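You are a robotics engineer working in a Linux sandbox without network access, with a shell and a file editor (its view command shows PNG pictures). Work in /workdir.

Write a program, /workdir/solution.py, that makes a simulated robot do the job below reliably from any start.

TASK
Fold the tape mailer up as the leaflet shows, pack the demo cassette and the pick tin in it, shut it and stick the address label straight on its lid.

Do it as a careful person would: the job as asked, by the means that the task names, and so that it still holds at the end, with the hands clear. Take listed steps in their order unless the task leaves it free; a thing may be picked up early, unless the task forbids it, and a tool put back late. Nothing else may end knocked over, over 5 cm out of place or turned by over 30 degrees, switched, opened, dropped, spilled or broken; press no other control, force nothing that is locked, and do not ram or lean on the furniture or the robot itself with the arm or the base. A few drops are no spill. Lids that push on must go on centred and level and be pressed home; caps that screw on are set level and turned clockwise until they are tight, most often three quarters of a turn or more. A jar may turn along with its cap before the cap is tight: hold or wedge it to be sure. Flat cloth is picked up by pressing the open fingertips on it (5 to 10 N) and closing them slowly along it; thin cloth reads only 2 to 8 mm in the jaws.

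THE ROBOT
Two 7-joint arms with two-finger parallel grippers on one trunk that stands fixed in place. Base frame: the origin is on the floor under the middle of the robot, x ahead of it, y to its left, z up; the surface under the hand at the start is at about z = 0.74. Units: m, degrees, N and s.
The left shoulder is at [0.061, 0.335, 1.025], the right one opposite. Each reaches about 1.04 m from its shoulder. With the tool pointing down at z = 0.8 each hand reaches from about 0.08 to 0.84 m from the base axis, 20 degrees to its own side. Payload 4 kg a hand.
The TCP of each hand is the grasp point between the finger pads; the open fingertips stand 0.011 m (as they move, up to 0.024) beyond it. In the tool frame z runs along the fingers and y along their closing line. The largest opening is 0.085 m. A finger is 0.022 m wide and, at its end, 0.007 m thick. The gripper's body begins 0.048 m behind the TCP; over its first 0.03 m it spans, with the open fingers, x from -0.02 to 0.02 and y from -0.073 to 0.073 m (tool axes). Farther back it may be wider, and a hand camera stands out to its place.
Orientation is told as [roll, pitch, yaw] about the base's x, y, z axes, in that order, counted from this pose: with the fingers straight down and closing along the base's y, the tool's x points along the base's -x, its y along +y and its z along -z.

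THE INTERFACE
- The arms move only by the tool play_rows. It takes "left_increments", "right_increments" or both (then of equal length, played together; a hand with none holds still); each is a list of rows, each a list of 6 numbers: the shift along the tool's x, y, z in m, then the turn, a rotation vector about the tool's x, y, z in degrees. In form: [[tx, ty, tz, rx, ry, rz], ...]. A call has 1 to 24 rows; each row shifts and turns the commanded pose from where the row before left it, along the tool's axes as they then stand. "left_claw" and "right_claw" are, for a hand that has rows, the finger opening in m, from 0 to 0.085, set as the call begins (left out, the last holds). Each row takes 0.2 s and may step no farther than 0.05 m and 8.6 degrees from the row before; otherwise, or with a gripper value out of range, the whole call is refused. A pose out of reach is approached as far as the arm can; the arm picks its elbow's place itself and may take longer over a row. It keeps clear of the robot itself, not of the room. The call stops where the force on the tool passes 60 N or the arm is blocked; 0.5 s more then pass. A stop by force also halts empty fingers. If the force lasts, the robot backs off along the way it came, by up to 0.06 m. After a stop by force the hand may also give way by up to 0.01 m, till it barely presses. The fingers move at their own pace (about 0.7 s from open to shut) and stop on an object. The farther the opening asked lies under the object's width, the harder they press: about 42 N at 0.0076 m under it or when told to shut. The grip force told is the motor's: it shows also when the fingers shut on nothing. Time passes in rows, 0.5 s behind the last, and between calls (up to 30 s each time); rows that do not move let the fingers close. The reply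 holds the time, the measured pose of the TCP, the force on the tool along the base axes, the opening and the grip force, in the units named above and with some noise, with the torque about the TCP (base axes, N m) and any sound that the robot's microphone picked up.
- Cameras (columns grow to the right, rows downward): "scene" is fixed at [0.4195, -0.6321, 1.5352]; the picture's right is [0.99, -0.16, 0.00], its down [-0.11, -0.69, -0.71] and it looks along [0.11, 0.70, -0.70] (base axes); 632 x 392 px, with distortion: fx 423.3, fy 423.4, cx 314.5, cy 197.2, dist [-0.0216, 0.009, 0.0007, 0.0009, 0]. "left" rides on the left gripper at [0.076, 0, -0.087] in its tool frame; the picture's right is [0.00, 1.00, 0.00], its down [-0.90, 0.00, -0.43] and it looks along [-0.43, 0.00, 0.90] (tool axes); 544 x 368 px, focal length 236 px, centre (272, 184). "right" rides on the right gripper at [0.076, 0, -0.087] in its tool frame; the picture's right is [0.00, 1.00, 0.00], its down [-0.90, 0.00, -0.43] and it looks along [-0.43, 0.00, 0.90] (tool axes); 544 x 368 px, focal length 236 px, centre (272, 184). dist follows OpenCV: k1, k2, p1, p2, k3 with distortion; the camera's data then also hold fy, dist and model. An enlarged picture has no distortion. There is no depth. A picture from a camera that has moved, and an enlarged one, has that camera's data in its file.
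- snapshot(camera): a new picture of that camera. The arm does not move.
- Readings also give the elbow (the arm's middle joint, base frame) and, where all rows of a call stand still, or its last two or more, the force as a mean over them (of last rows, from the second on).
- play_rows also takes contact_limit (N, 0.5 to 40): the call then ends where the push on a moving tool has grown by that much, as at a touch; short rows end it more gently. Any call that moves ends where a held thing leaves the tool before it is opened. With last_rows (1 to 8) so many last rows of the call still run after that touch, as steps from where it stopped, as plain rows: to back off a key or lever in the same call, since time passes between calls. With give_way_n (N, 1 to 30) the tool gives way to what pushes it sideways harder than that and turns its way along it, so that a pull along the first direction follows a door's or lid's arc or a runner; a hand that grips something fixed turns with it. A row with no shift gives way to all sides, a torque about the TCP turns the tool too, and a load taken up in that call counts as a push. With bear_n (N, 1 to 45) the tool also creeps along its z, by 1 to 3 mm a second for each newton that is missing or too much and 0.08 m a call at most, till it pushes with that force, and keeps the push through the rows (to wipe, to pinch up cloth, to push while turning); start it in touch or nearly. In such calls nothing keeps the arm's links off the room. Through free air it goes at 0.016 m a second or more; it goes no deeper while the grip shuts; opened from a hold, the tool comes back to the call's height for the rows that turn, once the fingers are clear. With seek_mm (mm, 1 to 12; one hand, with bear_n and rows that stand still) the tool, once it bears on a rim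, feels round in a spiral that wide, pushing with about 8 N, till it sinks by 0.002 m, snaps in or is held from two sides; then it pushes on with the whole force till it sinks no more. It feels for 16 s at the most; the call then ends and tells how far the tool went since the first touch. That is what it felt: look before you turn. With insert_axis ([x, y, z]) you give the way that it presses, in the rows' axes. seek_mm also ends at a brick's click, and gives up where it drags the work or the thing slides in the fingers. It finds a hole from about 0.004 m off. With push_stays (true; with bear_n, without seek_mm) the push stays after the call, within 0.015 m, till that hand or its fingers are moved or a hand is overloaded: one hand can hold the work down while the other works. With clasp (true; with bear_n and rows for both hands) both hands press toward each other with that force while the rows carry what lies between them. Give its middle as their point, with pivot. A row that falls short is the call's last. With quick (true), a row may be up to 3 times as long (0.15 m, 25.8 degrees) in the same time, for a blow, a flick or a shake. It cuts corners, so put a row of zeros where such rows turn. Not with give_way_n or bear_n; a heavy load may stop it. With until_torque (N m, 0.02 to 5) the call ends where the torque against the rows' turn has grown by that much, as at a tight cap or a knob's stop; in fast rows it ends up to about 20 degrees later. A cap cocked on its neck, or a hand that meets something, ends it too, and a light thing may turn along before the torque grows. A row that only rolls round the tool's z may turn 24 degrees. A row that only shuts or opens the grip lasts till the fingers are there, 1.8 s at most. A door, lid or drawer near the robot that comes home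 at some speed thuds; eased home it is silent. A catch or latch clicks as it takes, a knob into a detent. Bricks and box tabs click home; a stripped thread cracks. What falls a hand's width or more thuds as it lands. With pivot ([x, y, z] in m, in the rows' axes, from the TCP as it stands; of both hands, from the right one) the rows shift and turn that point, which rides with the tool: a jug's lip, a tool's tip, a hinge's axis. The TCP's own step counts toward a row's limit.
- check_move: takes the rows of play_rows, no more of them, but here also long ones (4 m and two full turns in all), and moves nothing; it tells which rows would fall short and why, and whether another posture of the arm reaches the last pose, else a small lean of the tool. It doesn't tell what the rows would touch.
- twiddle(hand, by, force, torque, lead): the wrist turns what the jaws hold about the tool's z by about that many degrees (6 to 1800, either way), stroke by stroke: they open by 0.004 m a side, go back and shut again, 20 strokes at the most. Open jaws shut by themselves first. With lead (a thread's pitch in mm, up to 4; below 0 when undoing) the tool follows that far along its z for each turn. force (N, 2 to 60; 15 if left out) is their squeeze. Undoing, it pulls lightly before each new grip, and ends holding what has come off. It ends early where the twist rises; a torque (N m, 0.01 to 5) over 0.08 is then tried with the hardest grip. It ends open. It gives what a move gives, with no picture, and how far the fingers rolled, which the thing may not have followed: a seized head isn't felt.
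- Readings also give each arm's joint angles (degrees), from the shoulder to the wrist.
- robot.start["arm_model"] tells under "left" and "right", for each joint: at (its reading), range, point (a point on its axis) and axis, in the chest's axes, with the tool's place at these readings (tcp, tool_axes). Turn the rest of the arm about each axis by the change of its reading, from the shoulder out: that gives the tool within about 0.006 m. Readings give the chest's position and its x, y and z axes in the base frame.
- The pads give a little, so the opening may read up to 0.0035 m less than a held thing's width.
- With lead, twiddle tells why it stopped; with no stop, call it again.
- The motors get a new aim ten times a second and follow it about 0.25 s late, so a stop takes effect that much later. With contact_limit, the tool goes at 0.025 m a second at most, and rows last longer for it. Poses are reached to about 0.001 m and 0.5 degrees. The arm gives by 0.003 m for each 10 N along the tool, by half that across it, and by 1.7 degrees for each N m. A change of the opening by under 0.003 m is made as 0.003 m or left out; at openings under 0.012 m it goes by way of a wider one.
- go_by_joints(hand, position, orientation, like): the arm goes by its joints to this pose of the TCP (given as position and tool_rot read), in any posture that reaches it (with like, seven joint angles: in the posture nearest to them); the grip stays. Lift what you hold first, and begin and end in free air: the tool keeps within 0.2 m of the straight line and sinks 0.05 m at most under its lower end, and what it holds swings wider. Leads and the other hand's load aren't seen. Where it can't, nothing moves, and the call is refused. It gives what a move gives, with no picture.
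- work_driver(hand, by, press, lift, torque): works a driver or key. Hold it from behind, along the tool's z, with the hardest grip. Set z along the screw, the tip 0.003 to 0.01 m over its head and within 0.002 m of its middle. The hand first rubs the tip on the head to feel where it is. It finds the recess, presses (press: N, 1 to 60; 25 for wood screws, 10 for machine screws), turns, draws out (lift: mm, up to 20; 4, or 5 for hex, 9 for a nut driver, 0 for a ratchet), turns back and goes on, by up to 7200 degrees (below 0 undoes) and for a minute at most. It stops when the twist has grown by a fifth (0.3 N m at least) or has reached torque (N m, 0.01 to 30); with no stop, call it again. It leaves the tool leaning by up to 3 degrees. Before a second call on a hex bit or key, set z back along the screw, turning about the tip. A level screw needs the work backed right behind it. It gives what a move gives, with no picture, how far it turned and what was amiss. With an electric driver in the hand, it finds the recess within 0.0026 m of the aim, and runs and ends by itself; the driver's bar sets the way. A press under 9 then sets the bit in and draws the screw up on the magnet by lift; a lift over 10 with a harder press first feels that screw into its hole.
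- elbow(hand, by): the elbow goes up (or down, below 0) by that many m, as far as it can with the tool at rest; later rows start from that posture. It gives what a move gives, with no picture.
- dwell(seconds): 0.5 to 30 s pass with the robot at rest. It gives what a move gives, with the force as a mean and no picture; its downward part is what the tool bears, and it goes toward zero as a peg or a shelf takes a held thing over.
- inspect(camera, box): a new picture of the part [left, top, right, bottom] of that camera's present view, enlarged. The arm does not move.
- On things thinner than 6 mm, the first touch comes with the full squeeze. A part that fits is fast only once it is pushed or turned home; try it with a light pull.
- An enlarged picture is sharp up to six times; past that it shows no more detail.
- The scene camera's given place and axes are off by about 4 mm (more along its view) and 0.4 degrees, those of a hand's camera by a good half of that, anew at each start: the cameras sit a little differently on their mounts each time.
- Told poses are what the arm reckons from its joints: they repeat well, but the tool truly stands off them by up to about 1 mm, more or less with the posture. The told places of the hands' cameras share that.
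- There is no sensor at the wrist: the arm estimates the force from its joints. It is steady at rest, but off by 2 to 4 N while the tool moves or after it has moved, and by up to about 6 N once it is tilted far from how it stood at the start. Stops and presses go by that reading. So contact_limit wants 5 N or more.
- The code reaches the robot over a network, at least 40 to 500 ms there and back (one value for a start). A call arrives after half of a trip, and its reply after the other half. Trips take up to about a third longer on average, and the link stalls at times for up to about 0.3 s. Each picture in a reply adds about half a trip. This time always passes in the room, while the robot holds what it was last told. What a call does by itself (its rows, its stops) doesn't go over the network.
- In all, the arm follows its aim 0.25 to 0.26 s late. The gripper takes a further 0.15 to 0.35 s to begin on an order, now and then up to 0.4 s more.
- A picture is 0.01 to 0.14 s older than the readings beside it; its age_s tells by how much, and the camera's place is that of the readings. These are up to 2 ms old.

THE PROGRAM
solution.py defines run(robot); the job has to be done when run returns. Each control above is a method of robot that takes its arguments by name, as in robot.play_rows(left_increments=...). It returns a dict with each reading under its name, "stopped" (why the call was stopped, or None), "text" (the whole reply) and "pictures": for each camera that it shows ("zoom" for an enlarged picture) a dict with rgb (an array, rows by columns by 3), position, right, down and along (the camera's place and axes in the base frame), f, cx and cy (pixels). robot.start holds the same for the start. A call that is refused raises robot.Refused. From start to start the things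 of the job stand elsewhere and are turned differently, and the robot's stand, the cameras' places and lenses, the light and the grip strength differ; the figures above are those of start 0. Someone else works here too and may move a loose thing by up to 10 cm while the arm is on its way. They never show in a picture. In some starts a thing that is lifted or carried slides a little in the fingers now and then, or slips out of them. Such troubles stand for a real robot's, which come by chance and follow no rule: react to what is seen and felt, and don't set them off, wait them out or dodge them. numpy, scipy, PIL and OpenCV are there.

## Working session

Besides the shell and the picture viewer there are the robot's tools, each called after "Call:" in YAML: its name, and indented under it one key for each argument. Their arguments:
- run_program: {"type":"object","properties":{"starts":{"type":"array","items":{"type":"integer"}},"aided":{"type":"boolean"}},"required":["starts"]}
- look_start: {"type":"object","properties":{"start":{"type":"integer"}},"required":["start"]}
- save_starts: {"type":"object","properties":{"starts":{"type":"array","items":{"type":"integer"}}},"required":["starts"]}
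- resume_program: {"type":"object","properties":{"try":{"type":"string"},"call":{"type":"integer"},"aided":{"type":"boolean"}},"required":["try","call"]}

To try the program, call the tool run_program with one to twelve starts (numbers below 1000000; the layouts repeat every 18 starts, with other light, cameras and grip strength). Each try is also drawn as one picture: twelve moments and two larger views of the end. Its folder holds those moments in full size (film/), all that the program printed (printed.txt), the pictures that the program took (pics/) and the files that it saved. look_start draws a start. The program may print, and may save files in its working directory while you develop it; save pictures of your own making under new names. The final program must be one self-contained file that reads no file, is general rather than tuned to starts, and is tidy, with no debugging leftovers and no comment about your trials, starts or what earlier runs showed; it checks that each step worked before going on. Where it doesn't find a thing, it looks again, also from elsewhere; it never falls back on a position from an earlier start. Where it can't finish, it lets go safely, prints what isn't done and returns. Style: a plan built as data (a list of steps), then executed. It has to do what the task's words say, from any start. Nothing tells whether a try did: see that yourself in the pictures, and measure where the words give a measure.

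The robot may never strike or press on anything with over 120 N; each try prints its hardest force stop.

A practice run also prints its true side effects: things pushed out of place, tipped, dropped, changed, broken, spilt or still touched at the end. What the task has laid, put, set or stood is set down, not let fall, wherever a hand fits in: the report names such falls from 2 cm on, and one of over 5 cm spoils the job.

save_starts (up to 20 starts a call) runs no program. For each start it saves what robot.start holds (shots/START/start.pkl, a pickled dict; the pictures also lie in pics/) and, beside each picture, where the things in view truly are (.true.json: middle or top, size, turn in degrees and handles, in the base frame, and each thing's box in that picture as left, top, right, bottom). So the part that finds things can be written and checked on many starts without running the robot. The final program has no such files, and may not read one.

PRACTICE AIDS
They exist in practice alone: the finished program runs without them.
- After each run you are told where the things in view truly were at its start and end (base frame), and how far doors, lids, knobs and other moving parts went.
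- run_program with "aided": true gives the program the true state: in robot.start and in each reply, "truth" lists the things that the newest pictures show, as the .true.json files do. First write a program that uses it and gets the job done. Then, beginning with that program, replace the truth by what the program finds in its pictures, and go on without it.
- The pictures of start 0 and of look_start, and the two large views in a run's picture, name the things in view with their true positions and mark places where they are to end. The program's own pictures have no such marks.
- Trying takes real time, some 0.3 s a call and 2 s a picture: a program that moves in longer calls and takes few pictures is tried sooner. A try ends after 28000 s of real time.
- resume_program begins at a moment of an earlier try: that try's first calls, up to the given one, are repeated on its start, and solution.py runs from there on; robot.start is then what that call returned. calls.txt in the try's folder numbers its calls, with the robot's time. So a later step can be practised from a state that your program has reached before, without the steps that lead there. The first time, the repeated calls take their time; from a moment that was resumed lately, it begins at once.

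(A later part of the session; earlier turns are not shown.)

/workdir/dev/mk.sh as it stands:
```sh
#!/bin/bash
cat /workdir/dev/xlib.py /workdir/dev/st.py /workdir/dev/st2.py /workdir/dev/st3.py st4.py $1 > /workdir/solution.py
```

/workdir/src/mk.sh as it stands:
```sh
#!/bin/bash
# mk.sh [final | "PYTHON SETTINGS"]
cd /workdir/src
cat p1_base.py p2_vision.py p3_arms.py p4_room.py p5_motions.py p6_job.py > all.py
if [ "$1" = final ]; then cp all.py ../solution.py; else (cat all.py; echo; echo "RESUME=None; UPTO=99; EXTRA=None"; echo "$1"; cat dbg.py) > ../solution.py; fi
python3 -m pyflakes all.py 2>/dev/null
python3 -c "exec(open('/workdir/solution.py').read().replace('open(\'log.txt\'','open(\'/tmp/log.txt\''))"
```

```bash
cd /workdir/src; cat p5_motions.py
```

```text
# -------------------------------------------------------------------------------------- motions
# A motion takes the hands and the mailer's folds. Card springs back, so each fold is taken well
# past its place and held there for a moment.

FRONT = -Y
LID_TOP = 56.0


def lookout(hand, back=10):
    s = SIDE[hand]
    return tip_at((150 * s, back, 200), lean(28 * s), FRONT)


class Flap(namedtuple('Flap', 'hinge out length camera')):
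    """A panel that is turned up about a hinge on the table; r runs outward from the hinge."""

    def place(self, r, z):
        return self.hinge + self.out * r + Z * z

    def pad(self, r, z):
        """The open jaws, with the pad of the outer finger here."""
        return tip_at(self.place(r, z), tilted(self.out, 10), self.camera, 30, self.out)

    def tip(self, r, z, tilt=15):
        return tip_at(self.place(r, z), tilted(self.out, tilt), self.camera)

    def behind(self, r, angle):
        """The shut fingertips behind the panel when it stands at this angle."""
        if angle < 100:
            return self.tip(r * cos(angle) + 12, r * sin(angle), np.interp(angle, [50, 90], [18, 12]))
        return tip_against(self.place(r * cos(angle), CARD / 2 + r * sin(angle)), self.out * sin(angle) - Z * cos(angle),
                           tilted(self.out, 12), self.camera)


def front_flap(x, camera):
    return Flap(np.array([x, -49, 0]), -Y, 55.3, camera)


def tuck_flap(hand):
    return Flap(np.array([12 * SIDE[hand], 198.6, 0]), Y, 49, SIDE[hand] * X)


def hover(arms, folds, hand, flap):
    arms.go(hand, flap.pad(flap.length + 7, 130), gap=30, step=45)


def hold_down(arms, folds, hand, spot, up, camera=FRONT, height=110):
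    """Press the card on the table with the shut fingertips."""
    on = tip_on(np.array([*spot, CARD]), Z, up, camera)
    arms.go(hand, on.shifted(Z * height), on.shifted(Z * 8), gap=0, step=45)
    arms.press(hand, on, 13, creep=0.45)


def pry(arms, hand, flap, lifted):
    """Stand a flat panel up between the open jaws. A pad pushed against its edge lifts it by friction,
    part of the way; then the finger goes under the edge."""
    length = flap.length
    arms.go(hand, flap.pad(length + 8, 110), flap.pad(length + 8, 9), gap=30, step=45)
    if lifted < 12:
        arms.go(hand, flap.pad(length + 7, -2), step=6)
        flap = flap._replace(hinge=flap.hinge + Z * np.clip(arms.give(hand)[2] - 2.5, -2, 1))
        arms.go(hand, flap.pad(length + 7, -0.5), flap.pad(length - 5, -0.5), step=4)
        flap = flap._replace(hinge=flap.hinge + flap.out * np.clip(arms.give(hand) @ flap.out - 3.4, -3, 3))
        arms.go(hand, *[flap.pad((length - push) * cos(angle), (length - push) * sin(angle) + min(angle / 10, 2) - 0.5)
                        for angle, push in ((2, 7), (6, 7), (10, 7), (15, 7), (21, 7), (28, 6), (35, 5), (43, 4))])
        arms.go(hand, flap.pad(length * cos(43) + 6, length * sin(43) + 3), flap.pad(length + 8, length * sin(43)))
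    arms.go(hand, flap.pad(length + 8, 4),
            *[flap.pad(length * cos(angle) - depth * sin(10), CARD / 2 + length * sin(angle) - depth * cos(10))
              for angle, depth in ((16, 10), (26, 9), (36, 8), (46, 8), (55, 8), (64, 10), (72, 15), (82, 24))])


def fold_front_wall(arms, folds, hand, flap):
    if folds['front'] < 30:
        pry(arms, hand, flap, folds['front'])
    arms.go(hand, flap.pad(63, 64))
    arms.go(hand, flap.tip(72, 64), flap.tip(72, 64), flap.tip(72, 13), gap=0)
    path = [flap.behind(45, angle) for angle in (30, 45, 60, 75, 90, 102, 116, 130, 142, 153)]
    arms.go(hand, *path)
    arms.wait(4)
    arms.go(hand, *path[-3:2:-1], flap.tip(30, 48), flap.tip(30, 130))


def lift_back_wall(arms, folds, hand):
    """Pry the tuck flap up as a handle and draw the lid and the back wall up by it."""
    s, holder, flap = SIDE[hand], OTHER[hand], tuck_flap(hand)

    def holding(angle):
        slope = 80 + 0.3 * max(0, angle - 60)
        reach = 150.3 * np.array([0, cos(angle), sin(angle)]) + 25 * np.array([0, cos(slope), sin(slope)])
        return tip_at(reach + (flap.hinge[0], 49, CARD / 2), tilted(Y, 90 - slope), flap.camera)

    pry(arms, hand, flap, folds['tuck'])
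    arms.go(hand, holding(0))
    arms.pinch(hand, 1, 4.5)
    arms.relax(holder)
    arms.go(holder, arms.here(holder).shifted(Z * 30), step=45)
    hold_down(arms, folds, holder, (-115 * s, -24), lean(-45 * s), height=38)
    arms.go(hand, *map(holding, (4, 8, 14, 22, 30, 40, 50, 60, 70, 80, 90, 75, 60)))
    arms.go(hand, holding(60), holding(60), holding(60).backed(50), gap=40)


def crease_back_wall(arms, folds, hand):
    wall = Flap(49 * Y, Y, 198.6, SIDE[hand] * X)
    arms.go(hand, wall.tip(150, 205, 12), wall.tip(195, 150, 14), wall.tip(185, 70, 18), wall.tip(155, 50, 20), gap=0, step=40)
    path = [wall.behind(138, angle) for angle in (28, 40, 52, 64, 78, 90, 100, 110, 118)]
    path += [wall.behind(r, angle) for r, angle in ((120, 124), (95, 128), (70, 130), (46, 132), (46, 142), (46, 152))]
    arms.go(hand, *path)
    arms.wait(4)
    above = wall.tip(55, 230, 12)
    arms.go(hand, *path[-2:4:-1], wall.tip(45, 140, 12), above, above.shifted(SIDE[hand] * X * 130))


def fold_ear(arms, folds, hand, wall):
    """Sweep an ear in with the fingertips, low down, so that its wall stays up."""
    s, q = SIDE[hand], 1 if wall == 'back' else -1
    if folds[f'{hand} {wall} ear'] > 70:
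        return

    def behind(angle, slope, r=31):
        along, inward = np.array([0, q * cos(slope), sin(slope)]), np.array([0, -q * sin(slope), cos(slope)])
        point = (80 * s, 49 * q, CARD / 2) + along * 13 + (s * X * cos(angle) + inward * sin(angle)) * r
        return tip_against(point, s * X * sin(angle) - inward * cos(angle), lean(48 * s, -8) if q > 0 else lean(42 * s), FRONT)

    start, end = behind(-30, 86, 36), behind(60, 84)
    arms.go(hand, start.backed(60, 50), start.backed(50), start, gap=0, step=40)
    path = [behind(*place) for place in ((-10, 87, 36), (10, 90, 35), (30, 90, 33), (50, 90), (70, 89), (90, 88),
                                         (110, 86), (130, 84), (143, 82))]
    arms.go(hand, *path)
    arms.wait(3)
    arms.go(hand, path[6], path[5], end, end.backed(50), end.backed(60, 50))


def square_walls(arms, folds, hand):
    """Nudge the front and the back wall upright again, so that the ears lie under the side's top."""
    s = SIDE[hand]
    places = [(120, -20, 90, 0), (110, -95, 80, 0), (62, -95, 42, 0), (62, -58, 42, 0), (62, -95, 44, 0), (110, -95, 80, 0),
              (150, 0, 100, -10), (150, 115, 90, -10), (95, 115, 85, -10), (95, 57, 92, -5), (95, 95, 95, -10), (160, 95, 100, -10)]
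    arms.go(hand, *[tip_at((s * x, y, z), lean(42 * s, forward), FRONT) for x, y, z, forward in places], gap=0)


def roll_side(arms, folds, hand):
    """Raise a side by its inner wall and roll it over the ears, till it stands between the jaws."""
    s = SIDE[hand]
    out = s * X

    def holding(angle, slope):
        point = (s * (83.5 + 60 * cos(angle) + 35 * cos(slope)), -24, CARD / 2 + 60 * sin(angle) + 35 * sin(slope))
        return tip_at(point, tilted(out, 90 - slope), FRONT)

    def inner_pad(x, z, tilt):
        return tip_at((s * x, -2, z), tilted(out, tilt), FRONT, 45, -out)

    def over(r, angle):
        point = np.array([s * (82 + r * cos(angle)), 0, 56.7 + r * sin(angle)])
        return tip_against(point, out * sin(angle) - Z * cos(angle), tilted(out, 45), FRONT, 45, -out)

    def outer_pad(z, tilt, gap=45):
        return tip_at((85 * s, 0, z), lean(s * tilt, (tilt - 45) / 4.5), FRONT, gap, out)

    if folds[f'{hand} outer wall'] < 25:
        pry(arms, hand, Flap(np.array([143 * s, -24, 0]), out, 55, FRONT), folds[f'{hand} wall top'] + folds[f'{hand} inner wall'])
        arms.go(hand, holding(1, 80))
        arms.pinch(hand, 1, 4.5)
        arms.go(hand, *[holding(angle, 80 + 0.3 * angle) for angle in range(10, 81, 10)])
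        arms.go(hand, holding(70, 98), holding(58, 90), holding(48, 80), holding(45, 75).backed(40), gap=45)
    arms.go(hand, inner_pad(170, 115, 15), inner_pad(168, 68, 22), gap=45)
    arms.go(hand, *[inner_pad(93.5 + 95 * cos(angle), 95 * sin(angle), np.interp(angle, [45, 90], [22, 42]))
                    for angle in (54, 66, 78, 90, 100)])
    arms.go(hand, over(40, 130), over(36, 150), over(32, 170))
    arms.go(hand, outer_pad(25, 45), outer_pad(21, 35), outer_pad(19, 24))
    arms.go(hand, *[outer_pad(21, 10, 26)] * 2, gap=26)


def click_side(arms, folds, hand):
    """Squeeze a rolled side while the other hand presses on its top, till its tab clicks into the base."""
    s, presser = SIDE[hand], OTHER[hand]

    def astride(x):
        return tip_at((s * x, -19, 37), lean(0, -31), FRONT)

    def on_top(x, z, forward=13):
        return tip_on(np.array([s * x, 13, z]), Z, lean(-48 * s, -forward), FRONT)

    arms.go(hand, tip_at((72 * s, -4, 28), lean(0, -12), FRONT), astride(71), gap=28)
    arms.go(hand, *[astride(76)] * 3, gap=15)
    if presser in arms.gripping:
        arms.let_go(presser, 50)
        arms.go(presser, tip_on(np.array([-40 * s, 0, 100]), Z, lean(-30 * s, -20), FRONT), on_top(-10, 85, 20), gap=0, step=40)
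    else:
        arms.relax(presser)
        arms.go(presser, on_top(-10, 50, 15), step=40)
    arms.go(presser, on_top(40, 76, 17), on_top(85.5, 72), on_top(85.5, 66), step=40)
    arms.clicked = False
    for x in (85.5, 84, 82.5, 86.5):
        arms.go(presser, on_top(x, 65))
        arms.press(presser, on_top(x, 59), 15, creep=0.35, step=5)
        for middle, gap in ((78.5, 5), (77, 14), (78.5, 5), (78, 22), (77, 13)):
            if not arms.clicked:
                arms.go(hand, *[astride(middle)] * 3, gap=gap)
        arms.relax(presser)
        if arms.clicked:
            break
    arms.go(presser, on_top(x, 68), on_top(60, 70, 17), on_top(0, 80, 24), on_top(-80, 100, 24))
    arms.go(hand, *[astride(80)] * 3, astride(80).backed(70), gap=25)


Grip = namedtuple('Grip', 'hand way_in gap widths')


def front_wall_grips(folds):
    y = -49 - 35 * cos(folds['front'])
    return [Grip(hand, [tip_at((24, *place), Z, camera) for place in ((y - 25, 150), (y - 25, 70), (y - 3, 66), (y + 2, 26), (-49, 26))],
                 35, (1, 4.5)) for hand in SIDE for camera in (X, -X)]


def side_wall_grip(hand):
    astride = tip_at((80.4 * SIDE[hand], -14, 33), lean(0, -16), FRONT)
    return Grip(hand, [astride.backed(90), astride.backed(35), astride], 32, (7.5, 13))


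def take(arms, grip):
    arms.go(grip.hand, *grip.way_in, gap=grip.gap, step=40)
    arms.pinch(grip.hand, *grip.widths)


def hold_side_wall(arms, folds, hand):
    take(arms, side_wall_grip(hand))
    arms.press(hand, arms.here(hand), 6, step=5)


def lay_cassette(arms, folds, hand, camera):
    """The fingers do not fit beside a flat cassette: stand it against the back wall and lower it on one pad."""
    def holding(tilt, forward=0, rise=0):
        point = (0, 46 - 8.5 * cos(tilt) - 57 * sin(tilt) - forward, CARD + 8.5 * sin(tilt) + 57 * cos(tilt) + rise)
        return tip_at(point, tilted(FRONT, tilt), camera, 17)

    def propping(slope, depth, tilt):
        point = (0, 43.5 - 17 * sin(slope) - 70 * cos(slope) + depth * sin(tilt), CARD + 70 * sin(slope) - depth * cos(tilt))
        return tip_at(point, tilted(FRONT, tilt), camera, 40, FRONT)

    above = holding(10, 85, 120)
    arms.go(hand, above.shifted(SIDE[hand] * X * 170), above, holding(26, 25, 75), step=35)
    arms.expect_width(hand, 14, 20)
    arms.go(hand, holding(26, 14, 35), holding(26, 3, 10))
    arms.go(hand, holding(26), step=8)
    arms.jaws(hand, 40)
    arms.go(hand, *[propping(*place) for place in ((52, 12, 24), (42, 11, 21), (34, 10, 18), (27, 9, 16), (27, -12, 16))], step=8)
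    arms.go(hand, propping(27, -100, 16), step=40)


def lay_tin(arms, folds, hand, width):
    """Set the tin on the cassette."""
    def holding(y, z):
        return tip_at((0, y, z), lean(0, -12), FRONT, width)

    arms.go(hand, holding(-50, 150).shifted(SIDE[hand] * X * 170), holding(-40, 110), step=35)
    arms.expect_width(hand, width - 4, width + 3)
    arms.go(hand, holding(-10, 70), holding(2, 34))
    arms.go(hand, holding(2, 25.5), step=6)
    arms.jaws(hand, width + 12)
    arms.go(hand, holding(-8, 70), holding(-40, 130), step=40)


def fold_wing(arms, folds, hand):
    s = SIDE[hand]

    def behind(angle):
        point = np.array([s * (72.5 + 33 * cos(angle)), 50.3 - 33 * sin(angle), 93])
        return tip_against(point, np.array([s * sin(angle), cos(angle), 0]), lean(45 * s, -np.interp(angle, [60, 130], [0, 16])), FRONT)

    arms.go(hand, behind(-18).backed(60, 60), behind(-18).backed(50), behind(-18), gap=0, step=40)
    arms.go(hand, *map(behind, (-5, 8, 20, 35, 50, 70, 90, 110, 130, 150)))
    arms.wait(3)
    arms.go(hand, *map(behind, (125, 100, 75)), behind(70).backed(50), behind(70).backed(60, 50))


def hold_corner(arms, folds, hand):
    """Hold the tray by the outer corner of a side wall, clear of the lid."""
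    out = SIDE[hand] * X
    on = tip_at(out * 81.5 + Z * 55.5, tilted(out, 55), FRONT, 30, -out)
    arms.go(hand, on.backed(50, 30), on.shifted(Z * 8), gap=30, step=45)
    arms.press(hand, on, 11, creep=0.35, step=6)


def on_lid(x, closed, r):
    """The point r up the lid, and its outer normal, when it has closed by this angle."""
    return np.array([x, 48.4 - r * sin(closed), 56.6 + r * cos(closed)]), np.array([0, cos(closed), sin(closed)])


def on_tuck(x, closed, angle, r):
    slope = closed + angle
    return on_lid(x, closed, 95)[0] + r * np.array([0, -sin(slope), cos(slope)]), np.array([0, cos(slope), sin(slope)])


def fold_tuck(arms, folds, hand):
    """Bend the tuck flap down by its edge; a push on its face would fold the lid instead."""
    x, closed = 10 * SIDE[hand], folds['back'] + folds['lid'] - 90

    def on_edge(angle, closed=-1, rise=0):
        return tip_at(on_tuck(x, closed, angle - closed, 48.6)[0] + Z * (rise - 1), Z, FRONT)

    start = closed + folds['tuck']
    arms.go(hand, on_edge(start, closed, 45), on_edge(start, closed, 9), gap=0, step=40)
    arms.go(hand, on_edge(start, closed), *[on_edge(angle, np.interp(angle, [start, 90], [closed, -1]))
                                            for angle in np.linspace(start + 6, 90, 6)], step=8)
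    arms.go(hand, *[tip_against(*on_tuck(x, -1, angle, 40), Z, FRONT) for angle in (103, 118)], step=8)
    arms.wait(2)
    arms.go(hand, on_edge(90), on_edge(60), tip_at((x, 10, 225), Z, FRONT), step=20)


def close_lid(arms, folds, hand):
    """With one finger before the tuck flap and one behind the lid, bring the flap down inside the front wall."""
    s = SIDE[hand]
    x, camera = -15 * s, s * X

    def before_tuck(closed, angle, r, tilt, gap=40):
        return tip_against(*on_tuck(x, closed, angle, r), tilted(FRONT, tilt), camera, gap, FRONT)

    def round_both(closed, gap, angle=116, r=35):
        (point, normal), (corner, outward) = on_tuck(x, closed, angle, r), on_lid(x, closed, 95)
        pad = point + normal * CARD / 2 - corner
        tilt = next(tilt for tilt in np.arange(-45, 50, 0.5) if (pad + gap * np.array([0, cos(tilt), sin(tilt)])) @ outward > CARD / 2)
        return before_tuck(closed, angle, r, tilt, gap)

    def behind_lid(closed, r, tilt):
        return tip_against(*on_lid(x, closed, r), tilted(FRONT, tilt), camera, 58, Y)

    start = before_tuck(0, 52, 39, -22)
    arms.go(hand, start.shifted(Z * 45), start, gap=40, step=40)
    arms.go(hand, before_tuck(1, 70, 39, -26), before_tuck(2, 86, 38, -30), before_tuck(2, 100, 37, -33),
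            *[round_both(closed, 40) for closed in (2, 10, 19, 28)], step=15)
    arms.go(hand, *[round_both(closed, 49) for closed in (31, 38, 45)], gap=49, step=15)
    arms.go(hand, round_both(48, 58), round_both(55, 58, 116, 34), round_both(62, 58, 114, 33), round_both(68, 58, 111, 31),
            gap=58, step=12)
    arms.go(hand, behind_lid(70, 49, 0), behind_lid(74, 59, -10), behind_lid(81, 67, -14), behind_lid(93, 71, -14), step=15)
    arms.go(hand, behind_lid(92, 71, -14).shifted(Z * 70), step=15)


LABEL_CORNER = np.array([28, -19, 0])
LABEL_PLACE = Frame(20, 0, LID_TOP, 180)       # as the leaflet shows it


def holding_label(pitch, roll, rise=0, gap=0, pivot=LABEL_CORNER):
    """The hand at the label's free corner, in the label's frame; it pitches about the short side and rolls about the long."""
    tipped = turn(-Y, pitch) @ turn(-X, roll)
    return tip_at(pivot + tipped @ (LABEL_CORNER - pivot) + Z * rise, tipped @ level(-8), tipped @ level(82), gap)


def lay_label(arms, folds, hand):
    """Set the label's far end on the lid, pin it there with the other hand and draw the fingers out from under it."""
    pin = OTHER[hand]

    def laying(rise):
        return LABEL_PLACE.pose(holding_label(26, 0, rise, pivot=np.array([-40, 0, 0])))

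    def pinning(rise):
        return tip_on(np.array([52, 0, LID_TOP + rise]), Z, lean(25), FRONT)

    arms.go(hand, laying(50), laying(15), step=25)
    arms.go(hand, laying(-1), step=4)
    arms.go(pin, pinning(40), pinning(8), gap=0)
    arms.go(pin, pinning(-2), step=3)
    arms.jaws(hand, 14)
    arms.go(hand, laying(-1).backed(30), step=4)
    arms.go(hand, laying(30).backed(80))
    arms.go(pin, pinning(30), step=10)


def press_label(arms, folds, hand):
    """Dab the label down all over; a wipe would drag the box."""
    dabs = [tip_on(LABEL_PLACE.points([x, y, rise]), Z, lean(8 * SIDE[hand]), FRONT)
            for x in (-28, 0, 28) for y in (0, -17, 17) for rise in (6, -3, -3, 6)]
    arms.go(hand, dabs[0].shifted(Z * 25), gap=0)
    arms.go(hand, *dabs, step=10)
```

```bash
cd /workdir/src; cat p6_job.py
```

```text
# ------------------------------------------------------------------------------------------ job

LOCAL = Frame(0, 0, 0, 0)


def places(*hinges):
    return [4 + HINGES.index(hinge) for hinge in hinges]


class Job:
    """What is known of the table and the mailer, and the ways to find out more."""

    def __init__(self, robot):
        self.robot, self.arms = robot, Arms(robot)
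        self.mounts = {hand: np.zeros(6) for hand in SIDE}
        self.folds = dict.fromkeys(HINGES, 0.0)
        self.tints, self.things, self.views = {}, {}, []
        self.mailer = self.room = None

    def view(self, hand):
        pieces = [piece @ pose.axes.T + pose.at for name, pose in zip(SIDE, map(self.arms.measured, SIDE))
                  for piece in hand_pieces(round(self.arms.width(name)))]
        view = View(hand, self.robot.snapshot(camera=hand)['pictures'][hand], self.mounts[hand], pieces)
        return view.balance(self.tints[hand]) if self.tints else view

    def views_from(self, poses, frame=BASE):
        """Take the hands to these poses in free air, and take a picture with each."""
        self.arms.frame = frame
        self.arms.move({hand: [pose, pose] for hand, pose in poses.items()}, dict.fromkeys(poses, 0), 45)
        self.arms.take_stock(poses)
        self.arms.frame = self.mailer
        return [self.view(hand) for hand in poses]

    def views_of_mailer(self, back):
        yaw = self.mailer.yaw if self.faces_robot() else 90
        return self.views_from({hand: lookout(hand, back) for hand in SIDE}, Frame(*self.mailer.origin, yaw))

    def faces_robot(self):
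        return abs(wrap(self.mailer.yaw - 90)) < 45

    def believe(self, values):
        self.mailer, self.folds = unpack(values)
        self.arms.frame = self.mailer

    def spread(self, shift, changed=()):
        return np.array([shift, shift, 0.01, shift / 2] + [10 if hinge in changed else 3 if self.folds[hinge] > 10 else 1.5
                                                           for hinge in HINGES])

    def look(self, hoped=None):
        """Find the mailer and its folds again; hoped tells the folds that may have changed."""
        hoped, self.views = hoped or {}, []
        for back in (10, 90, -60):
            self.views += self.views_of_mailer(back)
            if hoped and len(self.views) < 4:
                continue
            folding = [(places(hinge), np.arange(-10, 121, 8) - angle) for hinge, angle in hoped.items()]
            moving = [([0], np.arange(-112, 113, 8)), ([1], np.arange(-112, 113, 8)), ([3], np.arange(-32, 33, 4))]
            for options in (folding, 3 * moving + folding):
                start = cover_card(self.views, pack(self.mailer, {**self.folds, **hoped}), options)
                values, _, agreeing = fit_mailer(self.views, start, self.spread(10, hoped))
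                if agreeing > 0.6:
                    return self.believe(values)
        raise Failed('the mailer was not made out')

    def glance(self):
        """See how a holding hand has shifted the mailer, without moving."""
        before = pack(self.mailer, self.folds)
        values, _, agreeing = fit_mailer([self.view(hand) for hand in SIDE], before, self.spread(3))
        if agreeing < 0.4 or np.linalg.norm(values[:2] - before[:2]) > 8:
            raise Failed('the mailer is not where it was')
        self.believe(values)

    def locate(self, thing, hand):
        """Look down on a thing where it was last seen, and from higher up if it is not there."""
        x, y, _ = self.things[thing].origin
        for height, span in ((195, 125), (300, 250)):
            views = []
            for aside in (-40, 40):
                views += self.views_from({hand: tip_at((x - 50, y + aside, self.room.table + height), lean(-20), X)})
            top, contrast = find_thing(views, thing, self.room.table, (x, y), span)
            if contrast > 0.4:
                self.things[thing] = top
                return top
        raise Failed(f'the {thing.name} was not found')

    def withdraw(self, all_hands=False):
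        """Let go, the holding hand last."""
        arms = self.arms
        for hand in sorted(SIDE, key=lambda hand: hand in arms.pressing):
            if hand in arms.pressing or hand in arms.gripping or (all_hands and arms.aim[hand].at[2] < TABLE_HEIGHT + 215):
                arms.let_go(hand)

    def card(self):
        return underside(mailer_rims(LOCAL, self.folds)[0], 12)

    def rehearse(self, motions, start=None):
        rehearsal = Rehearsal(LOCAL, start or {hand: lookout(hand) for hand in SIDE})
        for motion in motions:
            if motion is not GLANCE:
                motion(rehearsal, self.folds)
        return rehearsal

    def play(self, motions):
        self.arms.frame = self.mailer
        for motion in motions:
            if motion is GLANCE:
                self.glance()
            else:
                motion(self.arms, self.folds)

    def cost(self, rehearsal):
        (x, y, _), yaw = self.mailer.origin, self.mailer.yaw
        return self.room.costs(rehearsal, self.card(), [yaw], [x], [y]).item()

    def easiest(self, ways):
        """Of several lists of motions, the one that keeps farthest from every limit where the mailer lies."""
        if len(ways) == 1:
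            return ways[0]
        start = {hand: self.mailer.local(pose) for hand, pose in self.arms.aim.items()}
        rehearsals = [self.rehearse(way, start) for way in ways]
        costs = np.array([self.cost(rehearsal) for rehearsal in rehearsals])
        tried = set()
        while (best := int(np.argmin(costs))) not in tried:
            tried.add(best)
            costs[best] += dread(rehearsals[best].apart() - 8, 8)
        return ways[best]

    def make_room(self, motions):
        """Slide the mailer to a better spot for these motions, if there is one."""
        rehearsal = self.rehearse(motions)
        yaws, xs, ys = np.arange(50, 131, 8), np.arange(400, 760, 12), np.arange(-240, 300, 12)
        costs = self.room.costs(rehearsal, self.card(), yaws, xs, ys) + ((yaws - 90) / 80)[:, None, None] ** 2
        costs += np.hypot(xs[:, None] - self.mailer.origin[0], ys - self.mailer.origin[1]) / 2000
        k, i, j = np.unravel_index(np.argmin(costs), costs.shape)
        if not self.faces_robot() or self.cost(rehearsal) > costs[k, i, j] + 0.15:
            self.slide(Frame(xs[i], ys[j], self.room.table, yaws[k]))

    def slide(self, goal):
        """Draw the mailer over the table by a wall, with a new grip where the arm's reach ends."""
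        arms = self.arms
        for _ in range(4):
            grips = [side_wall_grip(hand) for hand in SIDE if self.folds[f'{hand} outer wall'] > 75] or front_wall_grips(self.folds)
            held = grips[0].way_in[-1]
            cloud = underside(np.vstack([self.card(), hand_cloud(0) @ held.axes.T + held.at]), 14)
            path = self.room.route(self.mailer, goal, cloud, held.at)

            def in_reach(grip):
                poses = [frame.pose(grip.way_in[-1]) for frame in path]
                margins = np.minimum.accumulate([reach_margin(grip.hand, pose.backed(WRIST, 20).at, pose.axes[:, 0]) for pose in poses])
                return np.sum(margins > 0), margins[-1]

            grip = max(grips, key=in_reach)
            path, idle = path[:max(in_reach(grip)[0], 2)], OTHER[grip.hand]
            aside = SIDE[idle] * (max(SIDE[idle] * frame.origin[1] for frame in path) + 300)
            arms.frame = BASE
            arms.go(idle, tip_at((430, aside, self.room.table + 240), Z, X), step=45)
            arms.frame = self.mailer
            take(arms, grip)
            arms.frame = BASE
            arms.go(grip.hand, *[frame.pose(grip.way_in[-1].shifted(Z * 0.6)) for frame in path[1:]], step=22)
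            self.believe(pack(path[-1], self.folds))
            arms.go(grip.hand, *[grip.way_in[-1]] * 3, *grip.way_in[-2::-1], gap=grip.gap, step=40)
            self.look()
            if np.linalg.norm(self.mailer.origin - goal.origin) < 12 and abs(wrap(self.mailer.yaw - goal.yaw)) < 8:
                return
        raise Failed('the mailer could not be slid into place')


# ---------------------------------------------------------------------------------------- steps
# A step has a name, an attempt at it, and a check that looks whether it is done.

GLANCE = 'look where the held mailer is'


class Survey:
    name = 'find the things on the table'

    def attempt(self, job):
        joints = {hand: job.arms.reading[f'{hand}_joint angles'][6] for hand in SIDE}
        wound = {hand: -SIDE[hand] * np.sign(joint) * (abs(joint) > 90) for hand, joint in joints.items()}
        views = []
        for x, y, azimuth, leaning in ((400, 230, 172, 0), (430, 200, 90, 0), (440, 170, 0, 0), (600, 330, 0, -25)):
            views += job.views_from({hand: tip_at((x, y * s, TABLE_HEIGHT + 320), lean(leaning), level(wound[hand] * azimuth))
                                     for hand, s in SIDE.items()})
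        job.tints = {hand: table_tint([view for view in views if view.hand == hand]) for hand in SIDE}
        views = [view.balance(job.tints[view.hand]) for view in views]
        job.mailer = find_flat(views, looks_like_card, [panel.outline for panel in PANELS.values()], [TABLE_HEIGHT],
                               ((330, 820), (-350, 400)), 5, range(0, 360, 4))[0]
        views += job.views_of_mailer(10)
        values, _, agreeing = fit_mailer(views, pack(job.mailer, job.folds), np.array([20, 20, 3, 10] + [0.3] * len(HINGES)), job.mounts)
        if agreeing < 0.6:
            raise Failed('the flat mailer was not found')
        job.believe(values)
        table = job.mailer.origin[2]
        tin = find_thing(views, TIN, table, (600, 0), 520)[0]
        cassette = find_thing(views, CASSETTE, table, tin.origin, 170)[0]
        label = facing_feeder(views, find_thing(views, LABEL, table, (500, -300), 280)[0])
        job.things = {TIN: tin, CASSETTE: cassette, LABEL: label}
        job.room = Room(views, job.mailer, [(tin, TIN.size), (cassette, (121, 17)), (label, LABEL.size),
                                            (Frame(*label.points(Y * 55), label.yaw), (120, 118))])

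    def done(self, job):
        return job.room is not None


def facing_feeder(views, label):
    """The label's frame, turned so that the dark feeder lies toward its y."""
    patch = block((-30, 0, 30), (45, 65, 85), [0])

    def shade(frame):
        return np.median(np.concatenate([sample(view.pale, pixels)[sample(view.seen, pixels) > 0.9] for view in views
                                         for pixels in [view.project(frame.points(patch))]] + [[1]]))

    return min((Frame(*label.origin, label.yaw + half) for half in (0, 180)), key=shade)


class Fold:
    """ways: lists of motions, of which the easiest is played. result: for each hinge, the angle hoped
    for and the least that will do. later: motions of the next steps that the same spot must suit."""

    def __init__(self, name, ways, result, later=(), slide=True):
        self.name, self.ways, self.result, self.later, self.slide = name, ways, result, list(later), slide

    def attempt(self, job):
        if self.slide:
            job.make_room(self.ways[0] + self.later)
        job.play(job.easiest(self.ways))

    def done(self, job):
        job.look({hinge: hoped for hinge, (hoped, _) in self.result.items()})
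        return all(job.folds[hinge] >= least for hinge, (_, least) in self.result.items())


def shows(job, looks, size, frame):
    """The share of a level patch that looks so in the newest pictures."""
    patch = frame.points(block(*(np.linspace(-half, half, 9) for half in np.divide(size, 2)), [0]))
    return (sum(sample((looks(view) > 0) * view.seen, view.project(patch)).sum() for view in job.views)
            / max(sum(sample(view.seen, view.project(patch)).sum() for view in job.views), 1))


class Pack:
    """Take a thing from above and lay it in the tray."""

    hand = 'left'

    def attempt(self, job):
        arms = job.arms
        job.make_room(self.ways(40)[0])
        for _ in range(3):
            top = job.locate(self.thing, self.hand)
            grasp, width = max(self.grasps(top), key=lambda option: min(
                80, reach_margin(self.hand, option[0].backed(WRIST, 100).at, option[0].axes[:, 0])) - option[1] / 2)
            arms.frame = BASE
            high = grasp.shifted(Z * (job.room.table + 205 - grasp.at[2]))
            arms.go(self.hand, high, *[grasp.shifted(Z * 45)] * 2, gap=min(85, width + 33), step=40)
            now, contrast = fit_top([job.view(self.hand)], self.thing.looks, self.thing.size, top, 0.3)
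            if contrast > 0.25 and np.linalg.norm(now.origin - top.origin) < 7:
                break
            arms.go(self.hand, high)
        else:
            raise Failed(f'the {self.thing.name} does not stay in its place')
        arms.go(self.hand, grasp, step=20)
        arms.pinch(self.hand, width - 4, width + 3)
        arms.go(self.hand, grasp.shifted(Z * 8), grasp.shifted(Z * 20), high)
        arms.expect_width(self.hand, width - 4, width + 3)
        job.play(job.easiest(self.ways(width)))

    def done(self, job):
        job.look()
        return self.is_inside(job)


class PackCassette(Pack):
    name, thing = 'pack the cassette', CASSETTE

    def grasps(self, top):
        return [(top.pose(tip_at(-13 * Z, Z, camera, 17)), 17) for camera in (X, -X)]

    def ways(self, width):
        return [[partial(lay_cassette, hand=self.hand, camera=camera)] for camera in (-X, X)]

    def is_inside(self, job):
        return shows(job, lambda view: -view.card, (70, 40), Frame(*job.mailer.points((0, 8, 20)), job.mailer.yaw)) > 0.4


class PackTin(Pack):
    name, thing = 'pack the pick tin', TIN

    def grasps(self, top):
        return [(top.pose(tip_at(-12 * Z, tilted(level(azimuth), 12), level(azimuth), width)), width)
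                for azimuth, width in ((0, 40), (90, 58), (180, 40), (270, 58))]

    def ways(self, width):
        return [[partial(lay_tin, hand=self.hand, width=width)]]

    def is_inside(self, job):
        return shows(job, looks_orange, (40, 40), Frame(*job.mailer.points((0, 2, 38)), job.mailer.yaw)) > 0.3


class StickLabel:
    name, hand = 'stick the label on', 'right'
    motions = [partial(lay_label, hand='right'), partial(press_label, hand='left')]

    def attempt(self, job):
        arms, hand = job.arms, self.hand
        label = job.locate(LABEL, hand)
        arms.frame = min((Frame(*label.origin, label.yaw + half) for half in (0, 180)), key=lambda frame: frame.axes[1, 0])
        corner = holding_label(4, 10, gap=20)
        arms.go(hand, tip_at((60, -80, 60), tilted((1, -0.5, 0), 60), np.array([0.3, 1, 1])),
                holding_label(12, 10, 40, 20).backed(30), corner.backed(30), gap=20, step=40)
        arms.go(hand, corner, step=10)
        arms.pinch(hand, 0, 2)
        arms.go(hand, holding_label(4, 18, 8), holding_label(4, 22, 20), holding_label(4, 15, 40), step=4)
        arms.go(hand, holding_label(15, 0, 70), step=25)
        job.play(self.motions)

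    def done(self, job):
        job.look()
        place = Frame(*job.mailer.points(LABEL_PLACE.origin), job.mailer.yaw)
        label, contrast = fit_top(job.views, LABEL.looks, LABEL.size, place, 1)
        return contrast > 0.4 and abs(wrap(label.yaw - place.yaw)) < 5


# ----------------------------------------------------------------------------------------- plan

def front_wall_ways():
    """The blank lies at any angle, so either hand may pry and the other may lean any way behind it."""
    ways = []
    for hand, x, camera, azimuth, turned in itertools.product(SIDE, (24, -24), (X, -X), range(20, 161, 28), (90, -90)):
        flap = front_flap(x, camera)
        ways.append([partial(hold_down, hand=OTHER[hand], spot=(x, 32), up=tilted(level(azimuth), 38), camera=level(azimuth + turned)),
                     partial(hover, hand=hand, flap=flap), GLANCE, partial(fold_front_wall, hand=hand, flap=flap)])
    return ways


def back_wall_ways(hand='right'):
    s = SIDE[hand]
    return [[partial(hold_down, hand=OTHER[hand], spot=(-24 * s, 168), up=lean(-40 * s, -12)),
             partial(hover, hand=hand, flap=tuck_flap(hand)), GLANCE,
             partial(lift_back_wall, hand=hand), partial(crease_back_wall, hand=hand)]]


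def side_steps(hand, hold, after_ears=()):
    ears = [hold, GLANCE] + [partial(fold_ear, hand=hand, wall=wall) for wall in ('front', 'back')] + list(after_ears)
    roll = [hold, GLANCE, partial(roll_side, hand=hand), partial(click_side, hand=hand)]
    return [Fold(f'turn the {hand} ears in', [ears], {f'{hand} {wall} ear': (81, 60) for wall in ('front', 'back')}, later=roll),
            Fold(f'roll the {hand} side over its ears', [roll],
                 {f'{hand} outer wall': (90, 82), f'{hand} wall top': (89, 0), f'{hand} inner wall': (91, 0)})]


def wing_step(hand):
    motions = [partial(hold_side_wall, hand=OTHER[hand]), GLANCE, partial(fold_wing, hand=hand)]
    return Fold(f'turn the {hand} wing in', [motions], {f'{hand} wing': (86, 75)})


HOLD_CORNER = [partial(hold_corner, hand='left'), GLANCE]
CLOSE = HOLD_CORNER + [partial(close_lid, hand='right')]

PLAN = [
    Survey(),
    Fold('stand the front wall up', front_wall_ways(), {'front': (86, 78)}, slide=False),
    Fold('stand the back wall up', back_wall_ways(), {'back': (84, 78), 'tuck': (25, -20)}),
    *side_steps('left', partial(hold_down, hand='right', spot=(-20, -8), up=lean(-38, -10)), [partial(square_walls, hand='left')]),
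    *side_steps('right', partial(hold_side_wall, hand='left')),
    PackCassette(),
    PackTin(),
    wing_step('left'),
    wing_step('right'),
    Fold('bend the tuck flap', [HOLD_CORNER + [partial(fold_tuck, hand='right')]], {'tuck': (66, 55)}, later=CLOSE + StickLabel.motions),
    Fold('shut the lid', [CLOSE], {'lid': (90, 85), 'tuck': (88, 0)}, later=StickLabel.motions),
    StickLabel(),
]
ATTEMPTS = 3


def carry_out(job, step):
    for _ in range(ATTEMPTS):
        try:
            step.attempt(job)
            job.withdraw()
        except Failed as trouble:
            print(f'{step.name}: {trouble}')
            job.withdraw(all_hands=True)
        if step.done(job):
            return
    raise Failed(f'it did not work in {ATTEMPTS} attempts')


def run(robot):
    job = Job(robot)
    for k, step in enumerate(PLAN):
        try:
            carry_out(job, step)
        except (Failed, robot.Refused) as trouble:
            with contextlib.suppress(Failed, robot.Refused):
                job.withdraw(all_hands=True)
            print(f'Gave up ({trouble}). Not done:', '; '.join(left.name for left in PLAN[k:]))
            return
    print('The mailer is folded, packed, shut and labelled.')
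```

```bash
cd /workdir/src; cat dbg.py; cat ../dev/L
```

```text
# ---- practice-only logging
import pickle, time, traceback, sys
np.set_printoptions(precision=1,suppress=True,linewidth=200)
_log=open('log.txt','w'); _T0=time.time(); _S={'calls':0,'truth':{},'fresh':{},'pics':[],'n':0}
_print=print
def log(*a): _log.write(' '.join(str(x) for x in a)+'\n'); _log.flush()
def print(*a): _print(*a); log('PRINT',*a)
def _short(h): return h.replace('left ','L').replace('right ','R').replace(' wall','').replace('wall ','').replace(' ear','E')
def _true_folds():
    out={}
    for n,t in _S['fresh'].items():
        if 'now' in t:
            n=n[12:]; n=n.replace('right ','@').replace('left ','right ').replace('@','left ').replace('lid wing','wing')
            out[{'front wall':'front','back wall':'back','tuck flap':'tuck'}.get(n,n)]=t['now']
    return out
class _Robot:
    def __init__(s,r): s.r=r; s.Refused=r.Refused; s.start=r.start
    def __getattr__(s,name):
        f=getattr(s.r,name)
        def call(**k):
            rep=f(**k); _S['calls']+=1
            if rep.get('pictures'):
                for t in rep.get('truth') or []: _S['truth'][t['name']]=t; _S['fresh'][t['name']]=t
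            for l in rep['text'].split('\n'):
                if l.startswith(('stopped','heard')) or 'out of reach' in l: log('   TEXT',_S['calls'],l[:170])
            return rep
        return call
_View_init=View.__init__
def _vi(s,hand,picture,mount,hidden_by): _View_init(s,hand,picture,mount,hidden_by); s.raw=(hand,picture,mount.copy(),hidden_by)
View.__init__=_vi
_fit=fit_mailer
def fit_mailer(views,values,spread,mounts=None):
    r=_fit(views,values,spread,mounts); _S['fit']=(views,values,spread,r); return r
def _report(job,tag,before,arg):
    views,start,spread,(v,d,q)=_S['fit']; fr,folds=unpack(v); m=_S['fresh'].get('tape mailer'); tf=_true_folds(); _S['n']+=1
    err='' if m is None else 'err %s %.1f'%((fr.origin[:2]-np.array(m['centre'][:2])*1000)@fr.axes[:2,:2],wrap(fr.yaw-m['yaw']))
    log('  %s#%d c%d q%.2f'%(tag,_S['n'],_S['calls'],q),'(%.0f %.0f %.0f)'%(*fr.origin[:2],wrap(fr.yaw)),err,' '.join('%s=%.0f/%s'%(_short(h),folds[h],'%.0f'%tf[h] if h in tf else '?') for h in HINGES if (arg and h in arg) or (h in tf and abs(tf[h]-folds[h])>2.5) or (tag=='look' and h in('front','back') and folds[h]>5)))
    pickle.dump(dict(tag=tag,raw=[w.raw for w in views],tints=job.tints,before=before,hoped=arg,start=start,spread=spread,values=v,truth=dict(_S['fresh']),tf=tf),open('look%03d.pkl'%_S['n'],'wb')); _S['fresh']={}
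def _wrap_look(name):
    f=getattr(Job,name)
    def g(job,*a):
        before=pack(job.mailer,job.folds); _S['fresh']={}
        try: return f(job,*a)
        finally:
            if 'fit' in _S: _report(job,name,before,a[0] if a else None)
    setattr(Job,name,g)
_wrap_look('look'); _wrap_look('glance')
_slide=Job.slide
def _sl(job,goal): log('  slide to',goal.origin,goal.yaw); return _slide(job,goal)
Job.slide=_sl
_play=Job.play
def _pl(job,motions):
    log('  play c%d cost %.2f'%(_S['calls'],job.cost(job.rehearse(motions,{h:job.mailer.local(p) for h,p in job.arms.aim.items()})))); return _play(job,motions)
Job.play=_pl
_give=Arms.give
def _gv(s,h): g=_give(s,h); log('   give',h,g,np.array(s.reading[h+'_force'])@s.frame.axes); return g
Arms.give=_gv
_ew=Arms.expect_width
def _ew2(s,h,a,b): log('   width',h,'%.1f'%s.width(h)); return _ew(s,h,a,b)
Arms.expect_width=_ew2
_find=find_thing
def find_thing(views,thing,table,near,span):
    top,c=_find(views,thing,table,near,span); t=_S['truth'].get({'cassette':'demo cassette'}.get(thing.name,thing.name)); _S['n']+=1
    log('  find#%d'%_S['n'],thing.name,'%.2f'%c,top.origin,'%.0f'%top.yaw,'' if t is None else 'err %s %.1f'%((top.origin-np.r_[t['centre'][:2],t['foot_top_z'][1]]*1000)@top.axes,wrap(2*(top.yaw-t['yaw']))/2))
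    if len(views)<5: pickle.dump(dict(raw=[w.raw for w in views],thing=thing.name,table=table,near=near,span=span,truth=t,tints=_S['job'].tints),open('find%03d.pkl'%_S['n'],'wb'))
    return top,c
_carry=carry_out
def carry_out(job,step):
    k=_PLAN.index(step); _S['job']=job
    if k==0 and RESUME is None: _S['fit']=None; del _S['fit']
    if k>UPTO: raise Failed('practice stop')
    if RESUME is not None and not _S.get('resumed'):
        _S['resumed']=1; st=pickle.load(open('/workdir/runs/%s/state%02d.pkl'%RESUME,'rb')); _S['calls']=st['calls']; _S['n']=st['n']
        for h in SIDE: job.mounts[h][:]=st['mounts'][h]
        job.tints=st['tints']; job.believe(st['values']); job.things={t:Frame(*v) for t,v in zip((TIN,CASSETTE,LABEL),st['things'])}
        job.room=Room.__new__(Room); job.room.__dict__.update(pickle.load(open(_S.setdefault('room',st['room'] if st['room'][0]=='/' else '/workdir/runs/%s/room.pkl'%RESUME[0]),'rb')))
        job.arms.aim={h:Pose(*p) for h,p in st['aim'].items()}
    if job.room is not None:
        import os
        if 'room' not in _S: _S['room']='room.pkl'; pickle.dump({**job.room.__dict__,'distance':job.room.distance.astype(np.float16)},open('room.pkl','wb'))
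        pickle.dump(dict(calls=_S['calls'],n=_S['n'],mounts=job.mounts,tints=job.tints,values=pack(job.mailer,job.folds),things=[(*job.things[t].origin,job.things[t].yaw) for t in(TIN,CASSETTE,LABEL)],room=_S['room'],aim={h:tuple(p) for h,p in job.arms.aim.items()}),open('state%02d.pkl'%k,'wb'))
    log('STEP',k,step.name,'call',_S['calls'],'t=%.0f/%.0f'%(job.arms.reading['time_s'],time.time()-_T0))
    _carry(job,step)
    if k==0: _report(job,'survey',None,None); log('  edge',job.room.edge,'table %.1f'%job.room.table)
_run=run; _PLAN=list(PLAN)
def run(robot):
    global PLAN
    r=_Robot(robot)
    if RESUME is not None:
        PLAN=_PLAN[RESUME[1]:]
        if 'left_position' not in r.start: r.start=robot.dwell(seconds=.5)
    try: _run(r)
    except Exception: log(traceback.format_exc()); raise
    log('END call',_S['calls'],'real %.0f'%(time.time()-_T0))
#!/bin/bash
# logs of the newest run_program call
n=$(ls -td /workdir/runs/*|head -1|xargs basename|cut -d_ -f1)
for d in $(ls -dv /workdir/runs/${1:-$n}_*); do echo "== $(basename $d)"; cut -c1-230 $d/log.txt; done
```

```bash
cd /workdir/src; ./mk.sh "UPTO=99"
```

```text
(no output)
```

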